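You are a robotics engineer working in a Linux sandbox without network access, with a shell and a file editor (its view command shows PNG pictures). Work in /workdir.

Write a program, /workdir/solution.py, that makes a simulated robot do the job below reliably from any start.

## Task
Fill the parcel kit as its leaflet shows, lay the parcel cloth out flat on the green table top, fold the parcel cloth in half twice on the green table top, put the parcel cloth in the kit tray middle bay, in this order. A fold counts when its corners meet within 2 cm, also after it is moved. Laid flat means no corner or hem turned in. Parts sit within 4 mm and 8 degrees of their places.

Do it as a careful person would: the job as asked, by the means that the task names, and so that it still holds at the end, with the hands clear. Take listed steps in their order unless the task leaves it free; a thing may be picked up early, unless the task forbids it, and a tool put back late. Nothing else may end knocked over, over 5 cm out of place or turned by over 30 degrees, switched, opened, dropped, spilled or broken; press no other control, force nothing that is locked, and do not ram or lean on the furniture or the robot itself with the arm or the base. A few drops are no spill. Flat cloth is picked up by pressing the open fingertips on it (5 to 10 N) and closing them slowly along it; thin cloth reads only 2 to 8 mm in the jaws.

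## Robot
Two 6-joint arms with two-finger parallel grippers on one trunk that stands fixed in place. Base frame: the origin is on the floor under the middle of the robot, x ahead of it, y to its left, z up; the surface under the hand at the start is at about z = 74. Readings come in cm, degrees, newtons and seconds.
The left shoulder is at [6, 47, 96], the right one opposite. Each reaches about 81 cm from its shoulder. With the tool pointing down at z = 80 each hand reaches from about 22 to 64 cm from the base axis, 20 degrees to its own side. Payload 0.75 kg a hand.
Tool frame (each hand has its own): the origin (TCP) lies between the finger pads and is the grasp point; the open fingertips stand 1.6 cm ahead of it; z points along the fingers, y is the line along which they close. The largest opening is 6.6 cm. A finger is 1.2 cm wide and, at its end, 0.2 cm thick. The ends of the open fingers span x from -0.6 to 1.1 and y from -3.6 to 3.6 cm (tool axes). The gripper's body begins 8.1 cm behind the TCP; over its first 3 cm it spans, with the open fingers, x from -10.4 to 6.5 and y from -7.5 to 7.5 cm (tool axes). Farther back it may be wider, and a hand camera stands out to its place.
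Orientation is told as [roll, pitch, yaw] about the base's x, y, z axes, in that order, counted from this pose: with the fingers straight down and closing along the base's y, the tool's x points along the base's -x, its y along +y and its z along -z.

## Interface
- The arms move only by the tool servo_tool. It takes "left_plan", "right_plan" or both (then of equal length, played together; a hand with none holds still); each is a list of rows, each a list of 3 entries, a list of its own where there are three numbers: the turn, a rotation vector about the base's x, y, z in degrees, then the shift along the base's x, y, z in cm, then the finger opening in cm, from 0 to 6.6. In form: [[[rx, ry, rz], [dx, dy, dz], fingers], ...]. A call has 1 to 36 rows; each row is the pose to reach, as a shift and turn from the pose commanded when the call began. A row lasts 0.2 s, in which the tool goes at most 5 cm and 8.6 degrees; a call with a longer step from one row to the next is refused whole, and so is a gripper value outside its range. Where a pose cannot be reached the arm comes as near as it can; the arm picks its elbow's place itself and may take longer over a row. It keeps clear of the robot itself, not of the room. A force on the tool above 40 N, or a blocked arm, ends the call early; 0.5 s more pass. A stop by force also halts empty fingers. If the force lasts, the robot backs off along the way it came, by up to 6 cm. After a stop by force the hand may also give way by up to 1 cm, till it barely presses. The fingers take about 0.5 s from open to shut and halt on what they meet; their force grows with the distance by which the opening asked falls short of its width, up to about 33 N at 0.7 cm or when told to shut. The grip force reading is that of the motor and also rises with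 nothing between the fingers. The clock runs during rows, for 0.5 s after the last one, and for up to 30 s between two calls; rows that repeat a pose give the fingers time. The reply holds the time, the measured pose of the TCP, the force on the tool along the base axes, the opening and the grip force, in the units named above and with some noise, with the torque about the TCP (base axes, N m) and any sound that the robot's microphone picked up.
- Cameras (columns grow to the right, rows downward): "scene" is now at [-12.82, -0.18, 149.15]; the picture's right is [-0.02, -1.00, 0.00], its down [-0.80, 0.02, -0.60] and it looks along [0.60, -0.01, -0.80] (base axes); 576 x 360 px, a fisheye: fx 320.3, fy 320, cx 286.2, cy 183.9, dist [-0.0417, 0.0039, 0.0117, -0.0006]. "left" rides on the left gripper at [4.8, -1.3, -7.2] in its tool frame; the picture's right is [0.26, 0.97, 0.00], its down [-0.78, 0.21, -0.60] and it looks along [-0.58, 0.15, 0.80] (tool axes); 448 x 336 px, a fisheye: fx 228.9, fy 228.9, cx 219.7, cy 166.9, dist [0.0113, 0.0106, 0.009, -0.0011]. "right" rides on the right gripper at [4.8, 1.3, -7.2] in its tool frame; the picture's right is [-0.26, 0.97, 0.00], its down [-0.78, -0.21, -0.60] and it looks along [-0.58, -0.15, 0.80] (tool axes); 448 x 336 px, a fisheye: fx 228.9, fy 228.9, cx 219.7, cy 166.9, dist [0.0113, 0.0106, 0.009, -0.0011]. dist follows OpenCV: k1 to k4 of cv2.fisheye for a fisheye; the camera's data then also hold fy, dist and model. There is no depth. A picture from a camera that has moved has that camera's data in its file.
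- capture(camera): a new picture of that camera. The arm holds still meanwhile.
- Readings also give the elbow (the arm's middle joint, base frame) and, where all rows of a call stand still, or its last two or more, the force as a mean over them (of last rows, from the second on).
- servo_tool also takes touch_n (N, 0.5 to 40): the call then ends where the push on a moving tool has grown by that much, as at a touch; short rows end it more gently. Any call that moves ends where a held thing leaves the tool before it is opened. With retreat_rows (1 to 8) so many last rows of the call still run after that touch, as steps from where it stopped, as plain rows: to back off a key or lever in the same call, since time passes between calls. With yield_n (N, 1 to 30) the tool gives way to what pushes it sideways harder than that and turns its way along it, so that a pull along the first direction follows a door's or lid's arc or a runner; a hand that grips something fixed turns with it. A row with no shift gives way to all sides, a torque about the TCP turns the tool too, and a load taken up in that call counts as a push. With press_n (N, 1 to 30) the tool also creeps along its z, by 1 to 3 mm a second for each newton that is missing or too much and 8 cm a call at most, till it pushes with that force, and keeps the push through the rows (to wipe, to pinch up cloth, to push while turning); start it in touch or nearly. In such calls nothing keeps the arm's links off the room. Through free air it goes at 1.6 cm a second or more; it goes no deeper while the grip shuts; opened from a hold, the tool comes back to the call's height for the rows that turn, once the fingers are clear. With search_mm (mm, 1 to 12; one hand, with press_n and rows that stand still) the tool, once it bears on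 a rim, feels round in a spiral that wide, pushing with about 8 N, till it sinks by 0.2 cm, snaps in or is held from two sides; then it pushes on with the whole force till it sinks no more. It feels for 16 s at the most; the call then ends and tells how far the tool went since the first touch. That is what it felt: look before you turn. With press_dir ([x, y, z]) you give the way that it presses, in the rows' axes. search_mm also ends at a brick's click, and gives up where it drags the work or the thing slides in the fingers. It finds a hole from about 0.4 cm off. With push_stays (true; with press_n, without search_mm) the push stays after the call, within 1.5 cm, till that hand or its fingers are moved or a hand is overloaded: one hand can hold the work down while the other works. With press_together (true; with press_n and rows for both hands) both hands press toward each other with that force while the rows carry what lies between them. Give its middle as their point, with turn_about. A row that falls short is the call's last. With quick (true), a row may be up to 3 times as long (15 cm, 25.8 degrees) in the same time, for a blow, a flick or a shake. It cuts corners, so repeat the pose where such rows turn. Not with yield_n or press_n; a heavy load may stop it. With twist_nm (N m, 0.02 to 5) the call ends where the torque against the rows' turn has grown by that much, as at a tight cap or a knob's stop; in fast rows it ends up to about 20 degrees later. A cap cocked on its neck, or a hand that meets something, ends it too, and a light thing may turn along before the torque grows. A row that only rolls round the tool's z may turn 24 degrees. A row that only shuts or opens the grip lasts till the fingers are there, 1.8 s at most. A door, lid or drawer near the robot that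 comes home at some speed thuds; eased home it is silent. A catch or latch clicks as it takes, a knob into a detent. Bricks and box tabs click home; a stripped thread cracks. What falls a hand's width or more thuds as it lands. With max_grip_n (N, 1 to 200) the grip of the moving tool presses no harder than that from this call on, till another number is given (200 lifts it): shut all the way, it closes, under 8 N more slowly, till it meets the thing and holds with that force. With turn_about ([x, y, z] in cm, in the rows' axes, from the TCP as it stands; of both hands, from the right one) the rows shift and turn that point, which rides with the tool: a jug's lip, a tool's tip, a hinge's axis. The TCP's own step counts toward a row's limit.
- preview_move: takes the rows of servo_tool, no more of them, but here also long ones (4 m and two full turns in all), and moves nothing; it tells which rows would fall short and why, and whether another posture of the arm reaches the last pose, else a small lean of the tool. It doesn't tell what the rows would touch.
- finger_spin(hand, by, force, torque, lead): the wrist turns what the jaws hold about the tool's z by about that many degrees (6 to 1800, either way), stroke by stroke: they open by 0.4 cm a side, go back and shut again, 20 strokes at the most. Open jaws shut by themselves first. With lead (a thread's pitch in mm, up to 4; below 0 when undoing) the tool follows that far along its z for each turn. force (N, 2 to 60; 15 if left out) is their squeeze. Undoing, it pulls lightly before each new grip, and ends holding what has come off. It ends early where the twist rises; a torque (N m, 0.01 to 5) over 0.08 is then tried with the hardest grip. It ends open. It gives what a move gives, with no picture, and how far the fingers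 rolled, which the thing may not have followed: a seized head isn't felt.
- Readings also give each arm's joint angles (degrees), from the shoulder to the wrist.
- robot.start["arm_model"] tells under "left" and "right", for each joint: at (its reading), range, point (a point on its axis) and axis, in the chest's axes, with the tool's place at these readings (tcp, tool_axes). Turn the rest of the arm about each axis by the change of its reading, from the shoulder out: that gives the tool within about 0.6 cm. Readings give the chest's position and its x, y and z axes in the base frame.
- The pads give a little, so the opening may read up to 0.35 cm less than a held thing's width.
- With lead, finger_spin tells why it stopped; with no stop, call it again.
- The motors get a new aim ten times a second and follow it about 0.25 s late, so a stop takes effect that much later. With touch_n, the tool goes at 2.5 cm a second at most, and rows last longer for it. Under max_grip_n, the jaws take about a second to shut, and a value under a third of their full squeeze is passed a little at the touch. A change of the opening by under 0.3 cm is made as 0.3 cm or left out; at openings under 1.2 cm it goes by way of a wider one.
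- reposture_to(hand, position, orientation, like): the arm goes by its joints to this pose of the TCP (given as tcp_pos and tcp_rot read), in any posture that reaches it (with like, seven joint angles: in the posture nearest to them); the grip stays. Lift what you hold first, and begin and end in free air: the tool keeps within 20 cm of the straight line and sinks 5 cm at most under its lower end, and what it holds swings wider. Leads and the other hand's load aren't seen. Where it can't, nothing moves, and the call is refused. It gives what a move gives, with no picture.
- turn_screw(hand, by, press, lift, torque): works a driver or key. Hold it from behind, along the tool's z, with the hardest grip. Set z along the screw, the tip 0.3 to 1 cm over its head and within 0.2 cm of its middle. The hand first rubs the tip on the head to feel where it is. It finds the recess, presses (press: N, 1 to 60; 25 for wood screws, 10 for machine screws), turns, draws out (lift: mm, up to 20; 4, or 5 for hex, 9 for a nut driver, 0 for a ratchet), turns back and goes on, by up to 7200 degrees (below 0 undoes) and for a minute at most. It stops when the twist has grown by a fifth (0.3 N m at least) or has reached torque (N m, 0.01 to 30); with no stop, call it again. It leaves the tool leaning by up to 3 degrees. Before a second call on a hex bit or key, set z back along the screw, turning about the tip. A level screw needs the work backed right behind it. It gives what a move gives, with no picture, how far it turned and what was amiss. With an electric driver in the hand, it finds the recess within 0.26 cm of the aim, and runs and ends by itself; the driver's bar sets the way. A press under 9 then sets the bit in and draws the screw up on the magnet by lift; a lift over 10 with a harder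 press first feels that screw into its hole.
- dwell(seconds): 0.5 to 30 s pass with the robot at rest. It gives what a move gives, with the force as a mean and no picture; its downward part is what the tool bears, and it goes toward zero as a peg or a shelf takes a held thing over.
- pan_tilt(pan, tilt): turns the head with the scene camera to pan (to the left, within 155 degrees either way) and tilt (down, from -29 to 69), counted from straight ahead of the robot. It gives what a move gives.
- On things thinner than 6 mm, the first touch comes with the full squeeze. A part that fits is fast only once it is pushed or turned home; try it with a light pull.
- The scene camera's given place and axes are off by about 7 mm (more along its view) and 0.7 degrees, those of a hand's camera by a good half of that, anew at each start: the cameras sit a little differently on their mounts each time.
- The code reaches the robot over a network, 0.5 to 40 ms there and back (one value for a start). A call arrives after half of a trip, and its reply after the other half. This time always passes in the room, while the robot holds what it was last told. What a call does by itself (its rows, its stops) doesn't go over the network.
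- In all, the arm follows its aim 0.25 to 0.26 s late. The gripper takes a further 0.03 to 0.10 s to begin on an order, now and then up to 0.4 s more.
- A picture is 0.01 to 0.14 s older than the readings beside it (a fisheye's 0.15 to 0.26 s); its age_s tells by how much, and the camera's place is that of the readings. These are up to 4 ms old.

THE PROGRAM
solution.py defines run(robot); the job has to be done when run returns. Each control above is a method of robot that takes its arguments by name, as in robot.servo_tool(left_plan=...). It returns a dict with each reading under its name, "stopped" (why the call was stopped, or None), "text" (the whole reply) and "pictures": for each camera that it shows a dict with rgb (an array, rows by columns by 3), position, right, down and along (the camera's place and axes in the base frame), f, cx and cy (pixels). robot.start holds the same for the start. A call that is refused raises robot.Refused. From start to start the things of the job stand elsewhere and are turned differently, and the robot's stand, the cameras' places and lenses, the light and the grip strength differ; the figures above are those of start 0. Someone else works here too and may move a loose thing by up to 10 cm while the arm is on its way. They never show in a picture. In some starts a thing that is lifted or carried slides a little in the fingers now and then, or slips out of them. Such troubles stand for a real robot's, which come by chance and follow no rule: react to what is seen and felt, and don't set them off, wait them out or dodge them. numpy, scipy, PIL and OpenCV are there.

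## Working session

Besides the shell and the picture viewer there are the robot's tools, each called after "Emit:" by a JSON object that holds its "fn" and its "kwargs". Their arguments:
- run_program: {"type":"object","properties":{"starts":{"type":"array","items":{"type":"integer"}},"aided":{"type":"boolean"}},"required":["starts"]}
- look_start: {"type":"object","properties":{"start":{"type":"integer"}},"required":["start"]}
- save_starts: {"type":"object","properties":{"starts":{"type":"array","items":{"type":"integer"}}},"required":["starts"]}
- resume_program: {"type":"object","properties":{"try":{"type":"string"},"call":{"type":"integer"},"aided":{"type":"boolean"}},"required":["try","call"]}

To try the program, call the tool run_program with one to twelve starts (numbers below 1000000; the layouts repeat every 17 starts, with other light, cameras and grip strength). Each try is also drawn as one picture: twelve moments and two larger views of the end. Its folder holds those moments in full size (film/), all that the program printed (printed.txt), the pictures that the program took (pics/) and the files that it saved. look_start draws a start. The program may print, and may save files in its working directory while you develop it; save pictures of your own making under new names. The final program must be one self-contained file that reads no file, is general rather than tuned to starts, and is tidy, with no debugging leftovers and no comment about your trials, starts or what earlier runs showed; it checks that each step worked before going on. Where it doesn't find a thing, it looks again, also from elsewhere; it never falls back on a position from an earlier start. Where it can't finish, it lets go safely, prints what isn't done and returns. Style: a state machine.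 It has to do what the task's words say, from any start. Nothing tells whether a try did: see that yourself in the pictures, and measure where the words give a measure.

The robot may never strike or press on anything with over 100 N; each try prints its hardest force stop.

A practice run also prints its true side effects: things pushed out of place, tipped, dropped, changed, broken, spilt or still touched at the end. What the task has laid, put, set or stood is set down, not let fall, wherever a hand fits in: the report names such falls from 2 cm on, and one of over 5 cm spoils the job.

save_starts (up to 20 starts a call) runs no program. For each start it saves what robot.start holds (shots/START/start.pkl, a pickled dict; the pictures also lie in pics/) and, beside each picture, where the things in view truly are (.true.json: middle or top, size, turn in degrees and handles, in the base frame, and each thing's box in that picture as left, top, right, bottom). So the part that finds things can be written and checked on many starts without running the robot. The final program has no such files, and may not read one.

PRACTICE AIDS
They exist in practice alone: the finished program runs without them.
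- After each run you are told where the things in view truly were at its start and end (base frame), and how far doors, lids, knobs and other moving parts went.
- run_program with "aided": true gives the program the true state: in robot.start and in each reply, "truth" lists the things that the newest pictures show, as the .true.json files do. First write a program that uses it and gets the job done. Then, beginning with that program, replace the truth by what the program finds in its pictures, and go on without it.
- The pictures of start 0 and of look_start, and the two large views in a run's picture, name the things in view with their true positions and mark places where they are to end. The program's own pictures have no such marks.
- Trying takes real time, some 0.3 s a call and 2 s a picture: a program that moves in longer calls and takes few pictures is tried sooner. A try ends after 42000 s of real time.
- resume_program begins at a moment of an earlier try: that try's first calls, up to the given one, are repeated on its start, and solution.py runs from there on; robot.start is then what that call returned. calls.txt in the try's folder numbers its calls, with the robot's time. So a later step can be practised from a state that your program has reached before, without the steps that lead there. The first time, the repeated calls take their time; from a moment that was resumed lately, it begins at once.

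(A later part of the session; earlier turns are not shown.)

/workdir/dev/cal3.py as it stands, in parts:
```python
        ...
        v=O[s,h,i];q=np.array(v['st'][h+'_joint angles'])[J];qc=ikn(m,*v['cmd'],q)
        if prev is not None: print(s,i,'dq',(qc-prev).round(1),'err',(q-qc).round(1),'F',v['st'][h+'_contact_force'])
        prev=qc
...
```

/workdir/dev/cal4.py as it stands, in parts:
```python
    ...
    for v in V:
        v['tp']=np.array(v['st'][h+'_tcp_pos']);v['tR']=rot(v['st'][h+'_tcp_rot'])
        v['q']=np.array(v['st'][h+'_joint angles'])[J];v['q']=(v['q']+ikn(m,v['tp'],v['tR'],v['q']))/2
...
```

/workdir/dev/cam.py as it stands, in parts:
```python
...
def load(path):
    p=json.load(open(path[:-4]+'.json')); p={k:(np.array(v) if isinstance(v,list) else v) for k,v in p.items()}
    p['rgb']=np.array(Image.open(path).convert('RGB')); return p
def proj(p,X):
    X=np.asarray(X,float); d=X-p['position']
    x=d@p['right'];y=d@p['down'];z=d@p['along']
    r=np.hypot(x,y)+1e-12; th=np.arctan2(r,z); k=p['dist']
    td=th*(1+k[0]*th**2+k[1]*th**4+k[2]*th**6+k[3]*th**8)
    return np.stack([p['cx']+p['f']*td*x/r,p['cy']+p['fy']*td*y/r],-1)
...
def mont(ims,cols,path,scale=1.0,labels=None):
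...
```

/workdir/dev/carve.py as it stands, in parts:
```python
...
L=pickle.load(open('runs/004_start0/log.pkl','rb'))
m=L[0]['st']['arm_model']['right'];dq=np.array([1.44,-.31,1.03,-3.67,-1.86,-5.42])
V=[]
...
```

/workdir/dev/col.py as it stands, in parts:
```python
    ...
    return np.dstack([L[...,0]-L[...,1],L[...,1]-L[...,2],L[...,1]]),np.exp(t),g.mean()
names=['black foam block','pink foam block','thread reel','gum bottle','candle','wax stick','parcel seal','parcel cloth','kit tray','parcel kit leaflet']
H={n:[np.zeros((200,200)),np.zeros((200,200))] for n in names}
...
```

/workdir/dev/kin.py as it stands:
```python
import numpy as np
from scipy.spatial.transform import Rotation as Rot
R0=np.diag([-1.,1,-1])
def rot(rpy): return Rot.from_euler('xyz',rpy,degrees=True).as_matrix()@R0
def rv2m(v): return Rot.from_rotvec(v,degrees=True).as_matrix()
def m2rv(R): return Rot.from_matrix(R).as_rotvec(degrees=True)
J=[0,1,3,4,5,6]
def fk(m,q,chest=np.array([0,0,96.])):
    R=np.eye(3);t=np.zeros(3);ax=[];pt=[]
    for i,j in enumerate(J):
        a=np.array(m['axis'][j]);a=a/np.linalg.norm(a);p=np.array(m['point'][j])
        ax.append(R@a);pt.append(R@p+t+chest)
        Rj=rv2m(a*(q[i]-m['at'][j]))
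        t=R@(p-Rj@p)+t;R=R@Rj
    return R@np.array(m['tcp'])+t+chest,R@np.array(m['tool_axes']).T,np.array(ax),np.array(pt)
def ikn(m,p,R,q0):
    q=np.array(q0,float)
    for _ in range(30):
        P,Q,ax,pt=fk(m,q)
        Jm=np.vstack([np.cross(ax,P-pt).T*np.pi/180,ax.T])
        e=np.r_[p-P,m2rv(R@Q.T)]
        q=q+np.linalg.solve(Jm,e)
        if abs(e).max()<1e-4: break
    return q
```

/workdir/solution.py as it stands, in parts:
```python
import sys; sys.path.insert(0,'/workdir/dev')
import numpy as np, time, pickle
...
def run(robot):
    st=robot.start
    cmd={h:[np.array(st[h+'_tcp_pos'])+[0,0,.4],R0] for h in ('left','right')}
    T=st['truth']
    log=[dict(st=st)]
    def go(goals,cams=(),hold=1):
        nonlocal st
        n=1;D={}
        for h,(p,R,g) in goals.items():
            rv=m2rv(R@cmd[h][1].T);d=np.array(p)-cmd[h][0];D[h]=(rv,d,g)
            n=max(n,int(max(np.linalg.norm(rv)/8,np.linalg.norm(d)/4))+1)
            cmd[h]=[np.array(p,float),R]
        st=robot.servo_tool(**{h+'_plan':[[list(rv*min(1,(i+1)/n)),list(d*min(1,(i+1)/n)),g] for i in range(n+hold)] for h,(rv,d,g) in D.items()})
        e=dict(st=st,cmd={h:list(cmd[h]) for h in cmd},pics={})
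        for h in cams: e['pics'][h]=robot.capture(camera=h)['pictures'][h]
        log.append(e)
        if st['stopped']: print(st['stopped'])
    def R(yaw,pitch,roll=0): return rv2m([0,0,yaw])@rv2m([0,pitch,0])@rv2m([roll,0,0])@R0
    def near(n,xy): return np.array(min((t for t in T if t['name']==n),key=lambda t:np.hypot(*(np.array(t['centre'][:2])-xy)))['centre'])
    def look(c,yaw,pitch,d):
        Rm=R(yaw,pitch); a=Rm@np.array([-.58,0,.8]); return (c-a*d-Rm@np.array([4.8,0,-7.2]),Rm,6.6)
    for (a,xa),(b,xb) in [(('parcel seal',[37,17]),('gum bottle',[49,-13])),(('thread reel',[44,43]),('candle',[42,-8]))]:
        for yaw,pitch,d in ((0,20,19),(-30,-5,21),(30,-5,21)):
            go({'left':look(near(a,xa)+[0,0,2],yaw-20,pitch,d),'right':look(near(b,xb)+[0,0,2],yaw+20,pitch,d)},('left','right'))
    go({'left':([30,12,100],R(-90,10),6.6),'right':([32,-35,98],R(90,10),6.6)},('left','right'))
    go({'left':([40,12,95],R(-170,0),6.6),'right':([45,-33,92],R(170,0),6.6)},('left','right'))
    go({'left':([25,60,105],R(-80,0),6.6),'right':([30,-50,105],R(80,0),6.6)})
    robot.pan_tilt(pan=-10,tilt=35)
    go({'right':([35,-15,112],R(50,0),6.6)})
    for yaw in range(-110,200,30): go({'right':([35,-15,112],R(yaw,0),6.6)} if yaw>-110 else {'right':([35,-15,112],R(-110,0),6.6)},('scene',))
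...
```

View /workdir/pics/a.png

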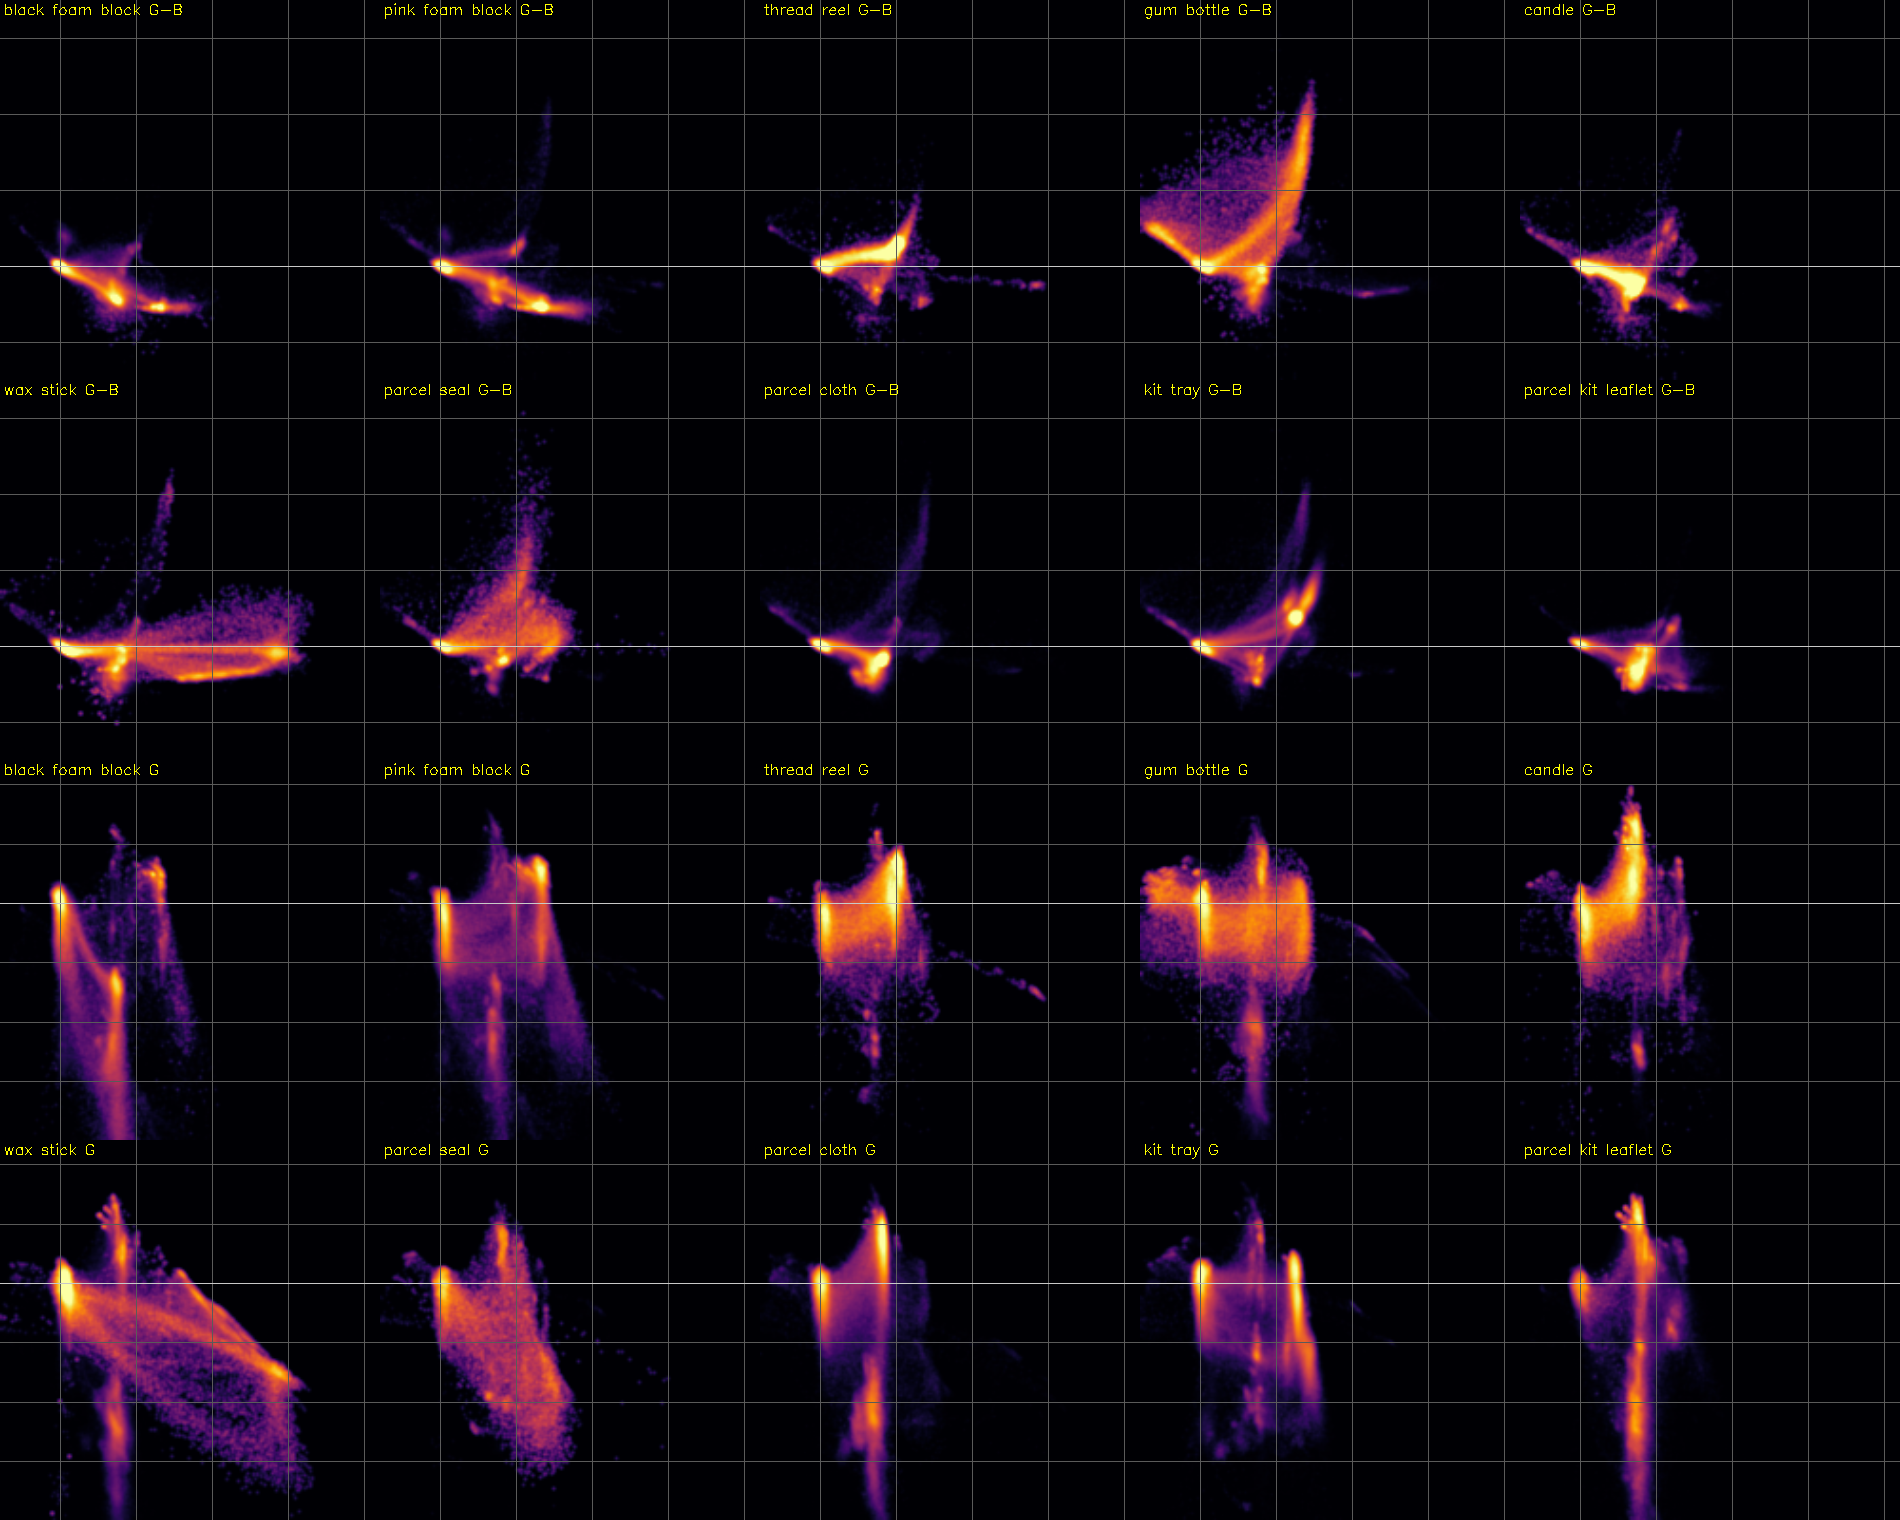

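```bash
mkdir -p /workdir/src; cd /workdir; cat > src/a_base.py <<'E'
"""Fills the parcel kit, then lays out, folds and stows the parcel cloth.

The job is a state machine (see Job.STATES). Lengths are cm, angles degrees,
poses 4 x 4 matrices in the base frame.
"""
import itertools
import sys; sys.path.insert(0, '/workdir/dev'); from dbg import log, snap, keep  # DBG

import cv2
import numpy as np
from scipy.optimize import least_squares

TABLE = 74.0
X, Y, Z = np.eye(3)
DOWN = np.diag([-1.0, 1.0, -1.0])
OPEN = 6.6
TIP = 1.6


class Retry(Exception):
    """A step did not work; its state may be entered again."""


# ---------------------------------------------------------------- geometry

def rot(vector):
    return cv2.Rodrigues(np.radians(np.asarray(vector, float)))[0]


def rotvec(R):
    axis = np.array([R[2, 1] - R[1, 2], R[0, 2] - R[2, 0], R[1, 0] - R[0, 1]]) / 2
    sine, cosine = np.linalg.norm(axis), (np.trace(R) - 1) / 2
    if sine < 1e-6 and cosine < 0:
        return np.degrees(cv2.Rodrigues(np.ascontiguousarray(R))[0].ravel())
    return axis / max(sine, 1e-12) * np.degrees(np.arctan2(sine, cosine))


def turn(axis, angle):
    """Rotation matrices about base axis 0, 1 or 2, for an angle or an array of angles."""
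    a = np.radians(angle)
    i, j = (axis + 1) % 3, (axis + 2) % 3
    R = np.zeros(np.shape(a) + (3, 3))
    R[..., axis, axis] = 1
    R[..., i, i] = R[..., j, j] = np.cos(a)
    R[..., j, i] = np.sin(a)
    R[..., i, j] = -np.sin(a)
    return R


def pose(p=(0, 0, 0), R=np.eye(3)):
    p = np.asarray(p, float)
    T = np.zeros(np.broadcast_shapes(p.shape[:-1], R.shape[:-2]) + (4, 4))
    T[..., :3, :3], T[..., :3, 3], T[..., 3, 3] = R, p, 1
    return T


def inv(T):
    return np.linalg.inv(T)


def pos(T):
    return T[..., :3, 3]


def apply(T, points):
    return np.asarray(points) @ np.swapaxes(T[..., :3, :3], -1, -2) + (
        pos(T) if T.ndim == 2 else pos(T)[..., None, :])


def shifted(T, by):
    return pose(pos(T) + by, T[..., :3, :3])


def norm(v):
    return np.linalg.norm(v, axis=-1)


def unit(v):
    return v / (norm(v)[..., None] + 1e-12)


def heading(v):
    return np.degrees(np.arctan2(v[..., 1], v[..., 0]))


def wrap(angle, period=360):
    return (angle + period / 2) % period - period / 2


def on_table(xy, height=0.0):
    xy = np.asarray(xy, float)[..., :2]
    return np.concatenate([xy, np.broadcast_to(TABLE + height, xy.shape[:-1])[..., None]], -1)


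def tool(yaw, pitch=0.0, roll=0.0):
    """Tool orientation; a positive pitch raises the hand camera's side."""
    return turn(2, yaw) @ turn(1, pitch) @ turn(0, roll) @ DOWN


def swing(a, b):
    """The shortest rotation that takes direction a to direction b."""
    axis = np.cross(a, b)
    return rot(unit(axis) * np.degrees(np.arctan2(norm(axis), a @ b)))


def mesh(*axes):
    return np.stack(np.meshgrid(*axes, indexing="ij"), -1).reshape(-1, len(axes))


def around(centre, radius, step):
    span = np.arange(-round(radius / step), round(radius / step) + 1) * step
    offsets = mesh(span, span)
    return np.asarray(centre)[:2] + offsets[norm(offsets) <= radius + 1e-6]


# ---------------------------------------------------------------- one arm

def finger_points(opening, depths):
    """Corners and mid-sides of both wedge-shaped fingers at these tool z."""
    points = []
    for z in depths:
        back = TIP - z
        low, high = max(-0.6 - 0.33 * back, -3.0), min(1.1 + 0.35 * back, 3.5)
        thick = min(0.2 + 0.42 * back, 3.8)
        points.append(mesh(np.linspace(low, high, 3 + int(back / 2)), opening / 2 + np.array([0, thick]), [z]))
    one = np.vstack(points)
    return one, one * [1, -1, 1]


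class Arm:
    """Kinematics, shape, calibration and servo state of one arm."""

    BODY = np.array([[x, y, -9.2, 2.4] for x in (-1.3, 1.3) for y in (-5.6, -2.8, 0, 2.8, 5.6)]
                    + [[-8.6, 0, -11.3, 3.0], [-5.0, 0, -12.0, 1.8], [5.2, 0, -7.9, 2.0]]
                    + [[0, 0, z, 4.0] for z in (-13.5, -17.0, -20.5)])

    def __init__(self, name, start):
        model = start["arm_model"][name]
        points, at = np.array(model["point"]), np.array(model["at"])
        self.name = name
        self.sign = np.sign(model["axis"][0][2])
        self.shoulder = points[1] + start["chest position"]
        upper = points[3] - points[1]
        self.lengths = norm(np.array([upper, points[5] - points[3], model["tcp"] - points[5]]))
        outward = upper @ turn(2, self.sign * at[0])[:, 0]
        self.crank = np.degrees(np.arctan2(outward, upper[2])) - at[1]
        self.low, self.high = np.array(model["range"])[[0, 1, 3, 4, 5, 6]].T + [[6], [-6]]
        self.low[[0, 2, 3, 4]], self.high[[0, 2, 3]] = (-100, 21, -110, 14), (110, 160, 110)
        self.offsets = np.zeros(6)
        self.read(start)
        camera = camera_pose(start["pictures"][name])
        self.mount = inv(self.fk(self.q)) @ camera
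        self.command = pose(np.array(start[name + "_tcp_pos"]) + 0.3 * Z, DOWN)
        self.grip = OPEN
        self.load = None
        self.band = np.array([0.25, 0.45, 0.5, 0.1, 0.15, 0.35])
        self.doubt = np.diag(np.r_[[0.7] * 3, [0.4] * 3, 0.3 * self.band] ** 2)

    def read(self, reply):
        roll, pitch, yaw = reply[self.name + "_tcp_rot"]
        self.q = self.ik(pose(reply[self.name + "_tcp_pos"], tool(yaw, pitch, roll)))[0]
        self.width = reply[self.name + "_gripper_width"]
        self.force = np.array(reply[self.name + "_contact_force"])

    @property
    def tcp(self):
        return self.fk(self.q + self.offsets)

    def chain(self, q):
        """Elbow, wrist and tool pose."""
        yaw = turn(2, self.sign * q[..., 0])
        elbow = self.shoulder + self.lengths[0] * (yaw @ turn(1, q[..., 1] + self.crank))[..., 2]
        forearm = yaw @ turn(1, q[..., 1] + q[..., 2])
        wrist = elbow + self.lengths[1] * forearm[..., 2]
        R = forearm @ turn(2, self.sign * q[..., 3]) @ turn(1, q[..., 4]) @ turn(2, self.sign * q[..., 5])
        return elbow, wrist, pose(wrist + self.lengths[2] * R[..., 2], R)

    def fk(self, q):
        return self.chain(q)[2]

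    def ik(self, T):
        """Joint angles, and how many degrees they keep from their limits (below 0: out of reach)."""
        upper, fore, hand = self.lengths
        wrist = pos(T) - hand * T[..., :3, 2] - self.shoulder
        cosine = (norm(wrist) ** 2 - upper ** 2 - fore ** 2) / (2 * upper * fore)
        bend = np.arccos(np.clip(cosine, -1, 1))
        lean = (np.arctan2(norm(wrist[..., :2]), wrist[..., 2])
                - np.arctan2(fore * np.sin(bend), upper + fore * np.cos(bend)))
        yaw, lean, bend = heading(wrist), np.degrees(lean), np.degrees(bend)
        M = np.swapaxes(turn(2, yaw) @ turn(1, lean + bend), -1, -2) @ T[..., :3, :3]
        q = np.stack([self.sign * yaw, lean - self.crank, bend + self.crank,
                      self.sign * heading(M[..., :, 2]),
                      np.degrees(np.arccos(np.clip(M[..., 2, 2], -1, 1))),
                      self.sign * np.degrees(np.arctan2(M[..., 2, 1], -M[..., 2, 0]))], -1)
        return q, np.minimum(q - self.low, self.high - q).min(-1)

    def balls(self, T, opening):
        """Centres and radii of balls that cover the arm with its tool at T."""
        fingers = np.vstack(finger_points(opening, (TIP, 0.7, -0.3, -1.5, -3.0, -4.5, -6.0)))
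        elbow, wrist, _ = self.chain(self.ik(T)[0])
        share = np.linspace(0, 1, 7)[:, None]
        links = [a[..., None, :] * (1 - share) + b[..., None, :] * share
                 for a, b in ((wrist, elbow), (elbow, (elbow + self.shoulder) / 2))]
        centres = np.concatenate([apply(T, np.vstack([fingers, self.BODY[:, :3]]))] + links, -2)
        return centres, np.r_[np.zeros(len(fingers)), self.BODY[:, 3], [4.0] * 14]


def camera_pose(picture):
    u, _, v = np.linalg.svd(np.array([picture["right"], picture["down"], picture["along"]], float).T)
    return pose(picture["position"], u @ v)


E
cat > src/b_vision.py <<'E'
# ---------------------------------------------------------------- pictures

# Each material runs from a lit to a shaded end in (log R/G, log G/B, log G), all taken
# relative to the table top in the same picture; the last number is its spread in colour.
MATERIALS = {
    "table": ((0.00, 0.00, 0.15), (0.04, -0.01, -0.9), 0.050),
    "black": ((0.37, -0.21, -0.5), (0.35, -0.17, -1.9), 0.055),
    "robot": ((0.36, -0.13, -0.6), (0.33, -0.05, -2.2), 0.055),
    "pink": ((0.63, -0.26, 0.35), (0.72, -0.27, -0.6), 0.045),
    "cavity": ((0.75, -0.28, -0.6), (0.95, -0.28, -1.5), 0.060),
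    "wood": ((0.61, 0.17, 0.25), (0.72, 0.30, -0.9), 0.045),
    "thread": ((0.50, 0.12, 0.45), (0.50, 0.15, -0.5), 0.045),
    "amber": ((0.62, 0.50, 0.25), (0.70, 1.15, -0.4), 0.085),
    "cap": ((-0.20, 0.16, 0.25), (-0.42, 0.30, -0.5), 0.070),
    "white": ((0.35, -0.14, 0.90), (0.35, -0.12, -0.2), 0.030),
    "cloth": ((0.41, -0.10, 0.70), (0.42, -0.05, -0.6), 0.030),
    "wax": ((0.85, -0.20, 0.05), (1.50, -0.03, -0.9), 0.085),
    "handle": ((0.62, -0.05, -0.5), (0.78, 0.12, -1.4), 0.075),
}
STAND = (np.array([-30.0, -58.0, 0.0]), np.array([16.6, 58.0, 83.6]))


class View:
    """A picture, the pose of its camera, and which pixels the robot itself hides."""

    def __init__(self, picture, frame, reference=None):
        self.lens = tuple(picture[k] for k in ("f", "fy", "cx", "cy", "dist"))
        self.frame = frame
        self.rgb = np.asarray(picture["rgb"], np.uint8)
        self.hidden = np.zeros(self.rgb.shape[:2], np.uint8)
        self.arm = self.q = None
        logs = self.logs().reshape(-1, 3)[::5]
        green = logs[(logs[:, 0] < -0.14) & (logs[:, 1] > 0.05) & (logs[:, 2] > 3.8)]
        if len(green) < 0.02 * len(logs) and reference is not None:
            self.reference = reference
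        else:
            green = green[norm(green[:, :2] - np.median(green[:, :2], 0)) < 0.08]
            self.reference = np.median(green, 0)
        self.maps = None

    def logs(self):
        L = np.log(cv2.GaussianBlur(self.rgb.astype(np.float32), (0, 0), 0.7) + 4)
        return np.dstack([L[..., 0] - L[..., 1], L[..., 1] - L[..., 2], L[..., 1]])

    def share(self, *materials):
        """For each pixel, the chance that it shows one of these materials."""
        if self.maps is None:
            colour = self.logs() - self.reference.astype(np.float32)
            noise = 0.015 * np.exp(-np.minimum(colour[..., 2], 0))
            odds = {}
            for name, (lit, shaded, spread) in MATERIALS.items():
                scale = np.float32([1 / spread, 1 / spread, 1 / 0.16])
                way = np.float32(np.subtract(shaded, lit)) * scale
                miss = (colour - np.float32(lit)) * scale
                miss -= np.clip(miss @ way / (way @ way), 0, 1)[..., None] * way
                widen = 1 + (noise / spread) ** 2
                square = (miss[..., 0] ** 2 + miss[..., 1] ** 2) / widen + miss[..., 2] ** 2
                odds[name] = (1 + square / 6) ** -4.5
            total = sum(odds.values()) + 0.004
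            self.maps = {name: np.uint8(255 * value / total) for name, value in odds.items()}
        return sum(self.maps[name].astype(np.float32) for name in materials) / 255

    @property
    def eye(self):
        return pos(self.frame)

    def pixel(self, points):
        local = (np.asarray(points) - self.eye) @ self.frame[:3, :3]
        f, fy, cx, cy, k = self.lens
        radius = norm(local[..., :2]) + 1e-9
        angle = np.minimum(np.arctan2(radius, local[..., 2]), 1.6)
        a2 = angle * angle
        bent = angle * (1 + a2 * (k[0] + a2 * (k[1] + a2 * (k[2] + a2 * k[3])))) / radius
        return np.stack([cx + f * bent * local[..., 0], cy + fy * bent * local[..., 1]], -1)

    def hide(self, points, grow=0):
        """Marks the convex body with these corners as hidden."""
        a, b = np.triu_indices(len(points), 1)
        share = np.linspace(0, 1, 5)[:, None, None]
        pixels = self.pixel((points[a] * share + points[b] * (1 - share)).reshape(-1, 3))
        hull = cv2.convexHull(np.int32(pixels.round()))
        cv2.fillConvexPoly(self.hidden, hull, 1)
        if grow:
            cv2.polylines(self.hidden, [hull], True, 1, 2 * grow)

    def hide_balls(self, centres, radii):
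        for (u, v), size in zip(self.pixel(centres), self.lens[0] * radii / norm(centres - self.eye)):
            cv2.circle(self.hidden, (int(u), int(v)), int(size) + 2, 1, -1)

    def sees(self, points):
        u = self.pixel(points)
        height, width = self.hidden.shape
        inside = (u > 2).all(-1) & (u < (width - 3, height - 3)).all(-1)
        inside &= norm(u - self.lens[2:4]) < 1.08 * self.lens[0]
        rays = points - self.eye
        drop = np.clip((STAND[1][2] - self.eye[2]) / np.minimum(rays[..., 2], -1e-6), 0, 1)
        behind_stand = (drop < 1) & (self.eye[0] + drop * rays[..., 0] < STAND[1][0])
        return inside & ~behind_stand & (sample(self.hidden, u, cv2.INTER_NEAREST) == 0)


def sample(image, pixels, how=cv2.INTER_LINEAR):
    flat = np.float32(pixels).reshape(-1, 2)
    count = len(flat)
    flat = np.vstack([flat, np.zeros((1024 - count % 1024, 2), np.float32)]).reshape(-1, 1024, 2)
    values = cv2.remap(image, flat, None, how, borderMode=cv2.BORDER_REPLICATE)
    return values.reshape((-1,) + image.shape[2:])[:count].reshape(np.shape(pixels)[:-1] + image.shape[2:])


class Chart:
    """A grid over a level patch, rows along x and columns along y."""

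    def __init__(self, low, high, step):
        self.low, self.step = np.array(low[:2], float), step
        axes = [np.arange(a, b, step) for a, b in zip(low[:2], high[:2])]
        self.xy = mesh(*axes).reshape(len(axes[0]), len(axes[1]), 2)

    def draw(self, view, image, z):
        """The image as it lies at height z, and where the view sees it."""
        points = on_table(self.xy, z - TABLE)
        return sample(image, view.pixel(points)), view.sees(points)

    def place(self, cells):
        return self.low + self.step * np.asarray(cells, float)

    def cell(self, xy):
        return (np.asarray(xy)[..., :2] - self.low) / self.step


# ---------------------------------------------------------------- shapes

def line_edge(a, b, outward, step=0.45):
    a, b = np.array([*a, 0.0]), np.array([*b, 0.0])
    count = max(2, int(norm(b - a) / step))
    points = a + (np.arange(count)[:, None] + 0.5) / count * (b - a)
    return np.hstack([points, np.tile(np.r_[unit(b - a), outward, 0], (count, 1))])


def box_edges(x, half_x, half_y, sense=1, trim=0.15):
    return ([line_edge((x - half_x + trim, s * half_y), (x + half_x - trim, s * half_y), (0, s * sense))
             for s in (1, -1)]
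            + [line_edge((x + s * half_x, trim - half_y), (x + s * half_x, half_y - trim), (s * sense, 0))
               for s in (1, -1)])


def ring(count):
    return turn(2, (np.arange(count) + 0.5) * 360 / count)[..., 0]


class Slab:
    """A thing known by its level top, in which its origin lies; x is its long axis."""

    def evidence(self, view, chart, z):
        values, seen = chart.draw(view, view.share(*self.materials), z)
        return np.float32((2 * values - 1) * seen)

    def search(self, views, low, high, z, yaws, count=3):
        """The likeliest level poses whose origin lies between low and high."""
        step = 0.35
        margin = round((norm(self.half[:2]) + 1.5) / step) * step
        chart = Chart(np.array(low[:2]) - margin, np.array(high[:2]) + margin + step, step)
        evidence = sum(self.evidence(view, chart, z) for view in views) / len(views)
        cells = Chart((-margin, -margin), (margin + step / 2,) * 2, step).xy
        found = []
        for yaw in yaws:
            pattern = np.float32(self.pattern(cells @ turn(2, yaw)[:2, :2]))
            scores = cv2.matchTemplate(evidence, pattern, cv2.TM_CCORR) / np.abs(pattern).sum()
            for _ in range(count):
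                _, score, _, (j, i) = cv2.minMaxLoc(scores)
                found.append((score, chart.place((i, j)) + margin, yaw))
                cv2.circle(scores, (j, i), 8, -1, -1)
        best = []
        for score, xy, yaw in sorted(found, key=lambda entry: -entry[0]):
            if all(norm(xy - b[1]) > 2.5 or abs(wrap(yaw - b[2], 180)) > 12 for b in best):
                best.append((score, xy, yaw))
        return [pose([*xy, z], turn(2, yaw)) for _, xy, yaw in best[:count]]

    def edges(self, T, eye):
        return apply(T, self.lines[:, :3]), self.lines[:, 3:6] @ T[:3, :3].T, self.lines[:, 6:] @ T[:3, :3].T

    def distance(self, points):
        beyond = np.abs(points + self.half[2] * Z) - self.half
        return norm(np.maximum(beyond, 0)) + np.minimum(beyond.max(-1), 0)


class Block(Slab):
    """A foam block; holes are (x, half width, whether square)."""

    half = np.array([12.4, 2.6, 2.0])

    def __init__(self, name, materials, holes):
        self.name, self.materials, self.holes = name, materials, holes
        lines = box_edges(0, *self.half[:2])
        for x, size, square in holes:
            if square:
                lines += box_edges(x, size, size, -1, 0.0)
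            else:
                radial = ring(int(15 * size))
                lines.append(np.hstack([x * X + size * radial, np.cross(Z, radial), -radial]))
        self.lines = np.vstack(lines)

    def pattern(self, xy):
        beyond = (np.abs(xy) - self.half[:2]).max(-1)
        weights = np.where(beyond < 0, 1.0, np.where(beyond < 1.2, -1.0, 0.0))
        for x, size, _ in self.holes:
            weights[norm(xy - (x, 0)) < size] = -1.0
        return weights

    def evidence(self, view, chart, z):
        if "black" not in self.materials:
            return super().evidence(view, chart, z)
        brightness = view.logs()[..., 2] - view.reference[2]
        top = view.share(*self.materials) * np.clip((brightness + 1.25) / 0.3, 0.3, 1)
        values, seen = chart.draw(view, np.float32(top), z)
        return np.float32((2 * values - 1) * seen)

    def respond(self, view, T, profile, width):
        """How much each place along each profile looks like the rim of the top face."""
        inner = apply(T, self.lines[:, :3] - 0.35 * self.lines[:, 6:])
        seen = view.sees(inner)
        own = sample(view.share(*self.materials), view.pixel(inner))
        colours = np.log(sample(view.rgb, view.pixel(inner)) + 8.0)
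        if (seen & (own > 0.3)).sum() < 10:
            return np.zeros(profile(0).shape[:2])
        top = np.median(colours[seen & (own > 0.3)], 0)
        miss = np.log((profile(-3) + profile(-4) + profile(-5)) / 3 + 8) - top
        shade = miss.mean(-1)
        alike = np.exp(-0.5 * ((shade / 0.2) ** 2 + (norm(miss - shade[..., None]) / 0.09) ** 2))
        step = norm(profile(-1) + profile(-2) - profile(1) - profile(2)) / 2 / np.exp(top).mean()
        return alike * np.sqrt(step / 0.12) * 0.8


class Tray(Slab):
    name = "kit tray"
    materials = ("wood",)
    half = np.array([12.9, 15.6, 1.5])
    BAY = 12.57
    FLOOR = -2.6

    def __init__(self):
        self.lines = np.vstack(box_edges(0, 12.75, 15.45, 1, 0.6)
                               + [line_edge((-12, s * 9.7), (12, s * 9.7), (0, s)) for s in (1, -1)])

    def pattern(self, xy):
        beyond = (np.abs(xy) - self.half[:2]).max(-1)
        return np.where(beyond < -2, 0.1, np.where(beyond < 0, 1.0, np.where(beyond < 1.5, -1.0, 0.0)))

    def respond(self, view, T, profile, width):
        """How much each place along each profile looks like the bright top of a thin wall."""
        gap = np.clip(np.round(0.55 * width), 3, 9).astype(int)
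        middle = (profile(-1) + profile(0) + profile(1)) / 3
        a, b = (middle[..., :2].sum(-1) - profile(s * gap)[..., :2].sum(-1) for s in (1, -1))
        woody = (middle[..., 0] > 1.08 * middle[..., 1]) & (middle[..., 1] > 1.12 * middle[..., 2])
        return woody * np.sqrt(np.maximum(0.8 * np.minimum(a, b) + 0.1 * (a + b), 0) / 12)


class Part:
    """A slim part along z, its origin in its foot, made of convex pieces.

    A piece is (materials, [(z, radius), ...]); grip is the height at which it is held.
    """

    def __init__(self, name, pieces, grip, sides=24, reversible=False):
        self.name, self.pieces, self.grip, self.sides, self.reversible = name, pieces, grip, sides, reversible
        self.profile = np.array([level for _, levels in pieces for level in levels])
        self.length, self.radius = self.profile.max(0)
        self.materials = tuple({m for materials, _ in pieces for m in materials})
        self.width = 2 * np.interp(grip, *self.profile.T)
        corners = ring(sides) / np.cos(np.pi / sides) ** (sides == 4)
        self.hulls = [np.vstack([r * corners + z * Z for z, r in levels]) for _, levels in pieces]

    def distance(self, points):
        beyond = np.stack([norm(points[..., :2]) - self.radius * (1.3 if self.sides == 4 else 1),
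                           np.abs(points[..., 2] - self.length / 2) - self.length / 2], -1)
        return norm(np.maximum(beyond, 0)) + np.minimum(beyond.max(-1), 0)

    def edges(self, T, eye):
        """Points on the outline seen from eye, with the directions along and across it."""
        ray = unit(apply(T, self.length / 2 * Z) - eye)
        across = unit(np.cross(ray, X if abs(ray[0]) < 0.8 else Y))
        axes = np.array([across, np.cross(ray, across), ray]).T

        def flat(points):
            local = (points - eye) @ axes
            return local[:, :2] / np.maximum(local[:, 2:], 0.5)

        corners = [apply(T, hull) for hull in self.hulls]
        corners = [c[cv2.convexHull(np.float32(1000 * flat(c)), returnPoints=False).ravel()] for c in corners]
        points, along, outward = [], [], []
        for own in corners:
            sides = np.roll(own, -1, 0) - own
            counts = np.maximum(norm(sides) / 0.3, 1).astype(int)
            index = np.repeat(np.arange(len(own)), counts)
            share = (np.arange(len(index)) - (np.cumsum(counts) - counts)[index] + 0.5) / counts[index]
            p = own[index] + share[:, None] * sides[index]
            n = unit(np.cross(sides[index], p - eye))
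            n *= np.sign(((p - own.mean(0)) * n).sum(1))[:, None]
            free = np.ones(len(p), bool)
            for other in corners:
                if other is not own:
                    polygon = flat(other)
                    side = np.roll(polygon, -1, 0) - polygon
                    offset = flat(p + 0.1 * n)[:, None] - polygon
                    cross = side[:, 0] * offset[..., 1] - side[:, 1] * offset[..., 0]
                    free &= (cross > 0).any(1) & (cross < 0).any(1)
            points.append(p[free])
            along.append(unit(sides[index])[free])
            outward.append(n[free])
        return np.vstack(points), np.vstack(along), np.vstack(outward)

    def respond(self, view, T, profile, width):
        """How much each place along each profile looks like this part's outline."""
        own = view.share(*self.materials)
        inside = (profile(-3, own) + profile(-5, own) + profile(-7, own)) / 3
        outside = (profile(3, own) + profile(5, own) + profile(7, own)) / 3
        near, far = profile(-1) + profile(-2), profile(1) + profile(2)
        step = norm(near - far) / ((near + far).mean(-1) / 2 + 30)
        return np.sqrt(np.clip(inside + 0.05, 0, 0.7) * (1 - 0.8 * outside) * step / 0.03)

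    def score(self, view, feet, axes):
        """For many placements: colour evidence for the part (about -1 to 1), and how much of it is in view."""
        rays = unit(feet + axes * self.length / 2 - view.eye)
        side = unit(np.cross(axes, rays) + 1e-4 * X)
        up = np.cross(rays, side)
        slant = np.abs((axes * rays).sum(-1))[:, None]
        rim = np.maximum(0.35, 2.2 * norm(feet - view.eye)[:, None] / view.lens[0])
        inner, outer = [], []
        for (materials, levels), z in itertools.product(self.pieces, np.linspace(0.04, 0.96, 9) * self.length):
            if levels[0][0] <= z < levels[-1][0]:
                r = np.interp(z, *np.array(levels).T)
                middle = feet + z * axes
                inner += [(materials, middle + s * r * side) for s in (-0.55, 0, 0.55)]
                outer += [middle + s * (self.radius + rim) * side for s in (-1, 1)]
        for z, s in ((0, -1), (self.length, 1)):
            outer += [feet + z * axes + s * (self.radius * slant + rim) * up + k * self.radius * side
                      for k in (-0.6, -0.2, 0.2, 0.6)]
        own = view.share(*self.materials)
        points = np.array([p for _, p in inner])
        pixels, seen = view.pixel(points), view.sees(points)
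        inside = sample(own, pixels)
        if len(self.pieces) > 1:
            for materials, _ in self.pieces:
                rows = [m == materials for m, _ in inner]
                inside[rows] = (inside[rows] + sample(view.share(*materials), pixels[rows])) / 2
        outer = np.array(outer)
        seen_outside = view.sees(outer)
        outside = (sample(own, view.pixel(outer)) * seen_outside).sum(0) / np.maximum(seen_outside.sum(0), 1)
        value = (inside * seen).sum(0) / np.maximum(seen.sum(0), 1) - outside
        return value, np.minimum(seen.mean(0), seen_outside.mean(0)) ** 2

    def lying(self, xy, yaw):
        R = turn(2, yaw) @ turn(1, 90)
        return pose(on_table(xy, self.profile[0, 1]) - self.length / 2 * R[..., 2], R)

    def search(self, views, spots, lying, count=4):
        """The likeliest (score, pose) on the table at these spots, standing or lying."""
        height = self.radius if lying else 0.55 * self.length
        middles = on_table(spots, height)
        votes = [(sample(view.share(*self.materials), view.pixel(middles)) - 0.3) * view.sees(middles)
                 for view in views]
        spots = spots[np.sum(votes, 0) > 0]
        if not len(spots):
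            return []
        if lying:
            spots = spots[::1 + len(spots) // 700]
            yaws = np.arange(0, 180 if self.reversible else 360, 10)
            poses = self.lying(np.repeat(spots, len(yaws), 0), np.tile(yaws, len(spots)))
        else:
            poses = pose(on_table(spots))
        values, weights = np.array([self.score(view, pos(poses), poses[:, :3, 2]) for view in views]).swapaxes(0, 1)
        scores = (values * weights).sum(0) / (weights.sum(0) + 0.15)
        middles = pos(poses) + self.length / 2 * poses[:, :3, 2]
        best = []
        while len(best) < count and scores.max() > 0.15:
            k = scores.argmax()
            best.append((scores[k], poses[k]))
            scores[norm(middles - middles[k]) < (1.8 if lying else 2.5)] = 0
        return best


class Fit:
    """A shape's pose, refined on its edges in some views.

    slack is the doubt about the first pose: degrees about, then cm along, the given axes.
    """

    def __init__(self, views, shape, T, slack, reaches=(5, 3, 2), axes=np.eye(3)):
        basis = np.kron(np.eye(2), axes) * slack
        x = np.zeros(6)
        self.T = T
        for reach in reaches:
            found = [self.measure(view, shape, reach) for view in views]
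            rows, misses, strong = (np.concatenate(column) for column in zip(*found))
            J, misses = rows[strong] @ basis, misses[strong]
            step = np.zeros(6)
            for scale in np.geomspace(reach, max(0.35, reach / 6), 5):
                weights = 4 / (1 + ((misses - J @ step) / scale) ** 2) / max(1, scale) ** 2
                step = np.linalg.solve(J.T * weights @ J + np.eye(6), J.T @ (weights * misses) - x)
            x += step
            twist = basis @ x
            self.T = pose(pos(T) + twist[3:], rot(twist[:3]) @ T[:3, :3])
        good = np.abs(misses - J @ step) < 0.9
        self.count = int(good.sum())
        self.quality = self.count / (len(strong) + 10)
        self.information = rows[strong][good].T @ rows[strong][good]

    def measure(self, view, shape, reach):
        """For each edge point in view: its motion across the edge for a twist, its miss, and if it was found."""
        points, along, outward = shape.edges(self.T, view.eye)
        u = view.pixel(points)
        slopes = np.stack([(view.pixel(points + 0.01 * axis) - u) / 0.01 for axis in (X, Y, Z)], -1)
        tangent = unit(np.einsum("nij,nj->ni", slopes, along))
        normal = tangent[:, ::-1] * (1, -1)
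        width = np.einsum("ni,nij,nj->n", normal, slopes, outward)
        normal *= np.sign(width)[:, None]
        steps = np.arange(-2 * reach - 10, 2 * reach + 11)
        grid = u[:, None] + 0.5 * steps[:, None] * normal[:, None]
        columns, lines, cache = np.arange(10, len(steps) - 10), np.arange(len(u))[:, None], {}

        def profile(shift, image=None):
            """Values along each normal, moved outward by shift half pixels."""
            key = image is None
            if key not in cache:
                source = view.rgb.astype(np.float32) if key else image
                cache[key] = sum(sample(source, grid + s * tangent[:, None]) for s in (-1, 0, 1)) / 3
            return cache[key][lines, columns + np.reshape(shift, (-1, 1))]

        response = shape.respond(view, self.T, profile, np.abs(width))
        best = np.clip((response * np.exp(-0.1 * (steps[columns] / reach) ** 2)).argmax(1), 1, len(columns) - 2)
        a, b, c = (response[lines[:, 0], best + k] for k in (-1, 0, 1))
        misses = 0.5 * (steps[columns][best] + np.clip(0.5 * (a - c) / np.minimum(a - 2 * b + c, -1e-6), -1, 1))
        across = np.einsum("ni,nij->nj", normal, slopes)
        rows = np.hstack([np.radians(np.cross(points - pos(self.T), across)), across])
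        seen = view.sees(points)
        return rows[seen], misses[seen], ((b > 1) & (b >= a) & (b >= c))[seen]


TRAY = Tray()
BLACK = Block("black foam block", ("black", "robot"),
              [(-8.25, 1.8, False), (-2.75, 1.7, False), (2.75, 1.7, False), (8.25, 1.8, False)])
PINK = Block("pink foam block", ("pink",),
             [(-9.3, 1.12, False), (-4.65, 0.92, True), (0, 1.3, False), (4.65, 0.92, True), (9.3, 1.12, False)])
REEL = Part("thread reel", [(("thread",), [(0, 1.7), (6.2, 1.7)])], 5.0, reversible=True)
BOTTLE = Part("gum bottle", [(("amber", "cloth"), [(0, 1.6), (6.0, 1.6)]),
                             (("cap",), [(6.0, 1.05), (7.9, 1.05)])], 5.0)
CANDLE = Part("candle", [(("white",), [(0, 1.0), (8.0, 1.0)])], 6.5)
WAX = Part("wax stick", [(("wax",), [(0, 0.8), (9.0, 0.8)])], 7.4, sides=4, reversible=True)
SEAL = Part("parcel seal", [(("amber",), [(0, 1.2), (0.6, 1.2)]), (("amber",), [(0.6, 0.5), (2.0, 0.5)]),
                            (("handle",), [(2.0, 0.55), (7.0, 1.15), (8.5, 0.7)])], 7.0)


E
cat > dev/dbg.py <<'E'
import numpy as np, pickle, cv2, time, os
from PIL import Image
np.set_printoptions(suppress=True,linewidth=220,precision=2)
QUIET=[False]; ECHO=[False]; STATE={'t':0,'n':0}
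def fmt(a):
    if isinstance(a,np.ndarray) and a.shape==(4,4):
        return 'P(%.2f %.2f %.2f|x %.1f|z %.3f %.3f %.3f)'%(*a[:3,3],np.degrees(np.arctan2(a[1,0],a[0,0])),*a[:3,2])
    if isinstance(a,(float,np.floating)): return '%.2f'%a
    return str(a)
def log(*a):
    s='[%d %.0f] '%(STATE['n'],STATE['t'])+' '.join(fmt(x) for x in a)
    if ECHO[0]: print(s)
    elif not QUIET[0]:
        with open('log.txt','a') as f: f.write(s+'\n')
def keep(name,obj):
    if ECHO[0] or QUIET[0]: return
    os.makedirs('keep',exist_ok=True)
    pickle.dump(obj,open('keep/%s.pkl'%name,'wb'))
def overlay(view,items=(),z=1):
    im=view.rgb.copy(); im[view.hidden>0]=im[view.hidden>0]//2+np.uint8([0,0,50])
    im=cv2.resize(im,None,fx=z,fy=z,interpolation=cv2.INTER_CUBIC)
    for k,it in enumerate(items):
        P=it[0].edges(it[1],view.eye)[0] if isinstance(it,tuple) else np.reshape(it,(-1,3))
        for u in (view.pixel(P)+.5)*z-.5: cv2.circle(im,(int(round(u[0])),int(round(u[1]))),0 if isinstance(it,tuple) else 2,[(0,255,255),(255,255,0),(255,0,255)][k%3],-1)
    return im
def snap(name,view,items=()):
    if ECHO[0] or QUIET[0]: return
    os.makedirs('dbg',exist_ok=True)
    im=view if isinstance(view,np.ndarray) else overlay(view,items,2)
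    Image.fromarray(im).save('dbg/%04d_%s.jpg'%(STATE['n'],name.replace(' ','_')),quality=90)
E
cat > dev/build.py <<'E'
import glob,sys,re
# usage: build.py [final | driver.py]
src=''.join(open(f).read() for f in sorted(glob.glob('/workdir/src/*.py')))
open('/workdir/dev/lib.py','w').write(src)
a=sys.argv[1] if len(sys.argv)>1 else None
if a=='final': src=''.join(l for l in src.splitlines(True) if not l.rstrip().endswith('# DBG'))
elif a and a!='dev': src+='\n\n'+open(a).read()
if a: open('/workdir/solution.py','w').write(src)
E
cat > dev/t1.py <<'E'
import sys,pickle,time; sys.path.insert(0,'/workdir/dev')
from lib import *
import dbg; from cam import mont
ims=[]
for s in (0,7):
    L=pickle.load(open(f'/workdir/runs/003_start{s}/log.pkl','rb'));st=L[0]['st']
    T={t['name']:t for t in st['truth']}
    arm=Arm('left',st)
    print(arm.lengths,arm.crank,arm.q,st['left_joint angles'],arm.mount)
    for i in (1,14,16,19,22):
        arm.read(L[i]['st']);v=View(L[i]['pics']['left'],arm.tcp@arm.mount)
        for f in finger_points(arm.width,(TIP,-5,-7)): v.hide(apply(arm.tcp,f),4)
        it=[]
        for sh in (PINK,BLACK):
            t=T[sh.name];c=np.array(t['centre']);t0=time.time()
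            c=sh.search([v],c-4,c+4,78,t['yaw']+90+np.arange(-12,13,3),1)[0];t1=time.time()
            f=Fit([v],sh,c,[4,4,4,1.5,1.5,1.5],(10,7,4,3,2))
            print(s,i,sh.name,f.count,round(f.quality,2),dbg.fmt(f.T),round(t1-t0,2),round(time.time()-t1,2));it.append((sh,f.T))
        if i in (1,14,16): ims.append(dbg.overlay(v,it,1.4))
mont(ims,3,'/workdir/pics/a.png')
E
python3 dev/build.py; python3 dev/t1.py
```

```text
[30.59 30.   19.97] 11.226756518593504 [40.43  7.52 91.04  0.05 82.58 40.22] [40.5, 7.5, 0.0, 91.1, 0.0, 82.6, 40.2] [[ 0.26 -0.78 -0.58  4.87]
 [ 0.97  0.21  0.15 -1.29]
 [-0.   -0.6   0.8  -7.2 ]
 [ 0.    0.    0.    1.  ]]
0 1 pink foam block 176 0.8 P(37.42 25.96 77.91|x 11.5|z -0.016 0.050 0.999) 0.08 0.01
0 1 black foam block 104 0.6 P(31.89 45.22 77.23|x 115.5|z 0.027 0.050 0.998) 0.02 0.01
0 14 pink foam block 161 0.73 P(37.31 26.28 78.04|x 11.5|z -0.022 0.062 0.998) 0.07 0.01
0 14 black foam block 100 0.64 P(31.79 45.53 77.43|x 114.9|z 0.006 0.053 0.999) 0.02 0.01
0 16 pink foam block 98 0.72 P(37.29 26.68 78.37|x 11.4|z -0.017 0.036 0.999) 0.06 0.01
0 16 black foam block 48 0.62 P(32.24 45.30 77.47|x 115.1|z -0.049 0.006 0.999) 0.02 0.01
0 19 pink foam block 134 0.85 P(37.64 26.35 77.86|x 11.6|z -0.025 -0.003 1.000) 0.06 0.01
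0 19 black foam block 77 0.63 P(32.10 44.49 77.86|x 116.4|z 0.046 0.046 0.998) 0.02 0.01
0 22 pink foam block 179 0.81 P(37.63 25.72 77.76|x 11.5|z -0.019 0.041 0.999) 0.06 0.01
0 22 black foam block 114 0.62 P(32.69 44.14 77.64|x 114.9|z 0.215 0.116 0.970) 0.02 0.01
[30.58 30.   19.97] 11.229800200554418 [53.43 23.81 68.19 -0.04 89.22 53.13] [53.4, 23.9, 0.0, 68.1, 0.0, 89.3, 53.1] [[ 0.26 -0.78 -0.58  4.81]
 [ 0.97  0.21  0.15 -1.31]
 [ 0.   -0.6   0.8  -7.23]
 [ 0.    0.    0.    1.  ]]
7 1 pink foam block 186 0.84 P(34.68 25.46 78.47|x -2.6|z -0.017 -0.044 0.999) 0.06 0.01
7 1 black foam block 60 0.65 P(30.20 44.19 78.03|x 65.6|z 0.035 -0.018 0.999) 0.02 0.01
7 14 pink foam block 153 0.69 P(34.70 25.20 78.55|x -2.9|z -0.027 -0.054 0.998) 0.06 0.01
7 14 black foam block 48 0.57 P(30.48 44.10 78.34|x 64.9|z -0.028 -0.032 0.999) 0.02 0.01
7 16 pink foam block 93 0.73 P(33.99 25.64 78.47|x -3.1|z 0.004 -0.039 0.999) 0.06 0.01
7 16 black foam block 28 0.53 P(29.68 44.05 78.29|x 64.7|z 0.002 -0.008 1.000) 0.02 0.01
7 19 pink foam block 118 0.76 P(34.86 25.44 78.55|x -2.9|z -0.029 -0.053 0.998) 0.06 0.01
7 19 black foam block 84 0.63 P(30.00 42.03 80.49|x 65.0|z -0.062 -0.001 0.998) 0.02 0.01
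7 22 pink foam block 187 0.85 P(34.81 25.69 78.44|x -2.1|z -0.008 -0.061 0.998) 0.06 0.01
7 22 black foam block 64 0.59 P(30.04 44.07 78.36|x 65.5|z 0.005 -0.033 0.999) 0.02 0.01
```

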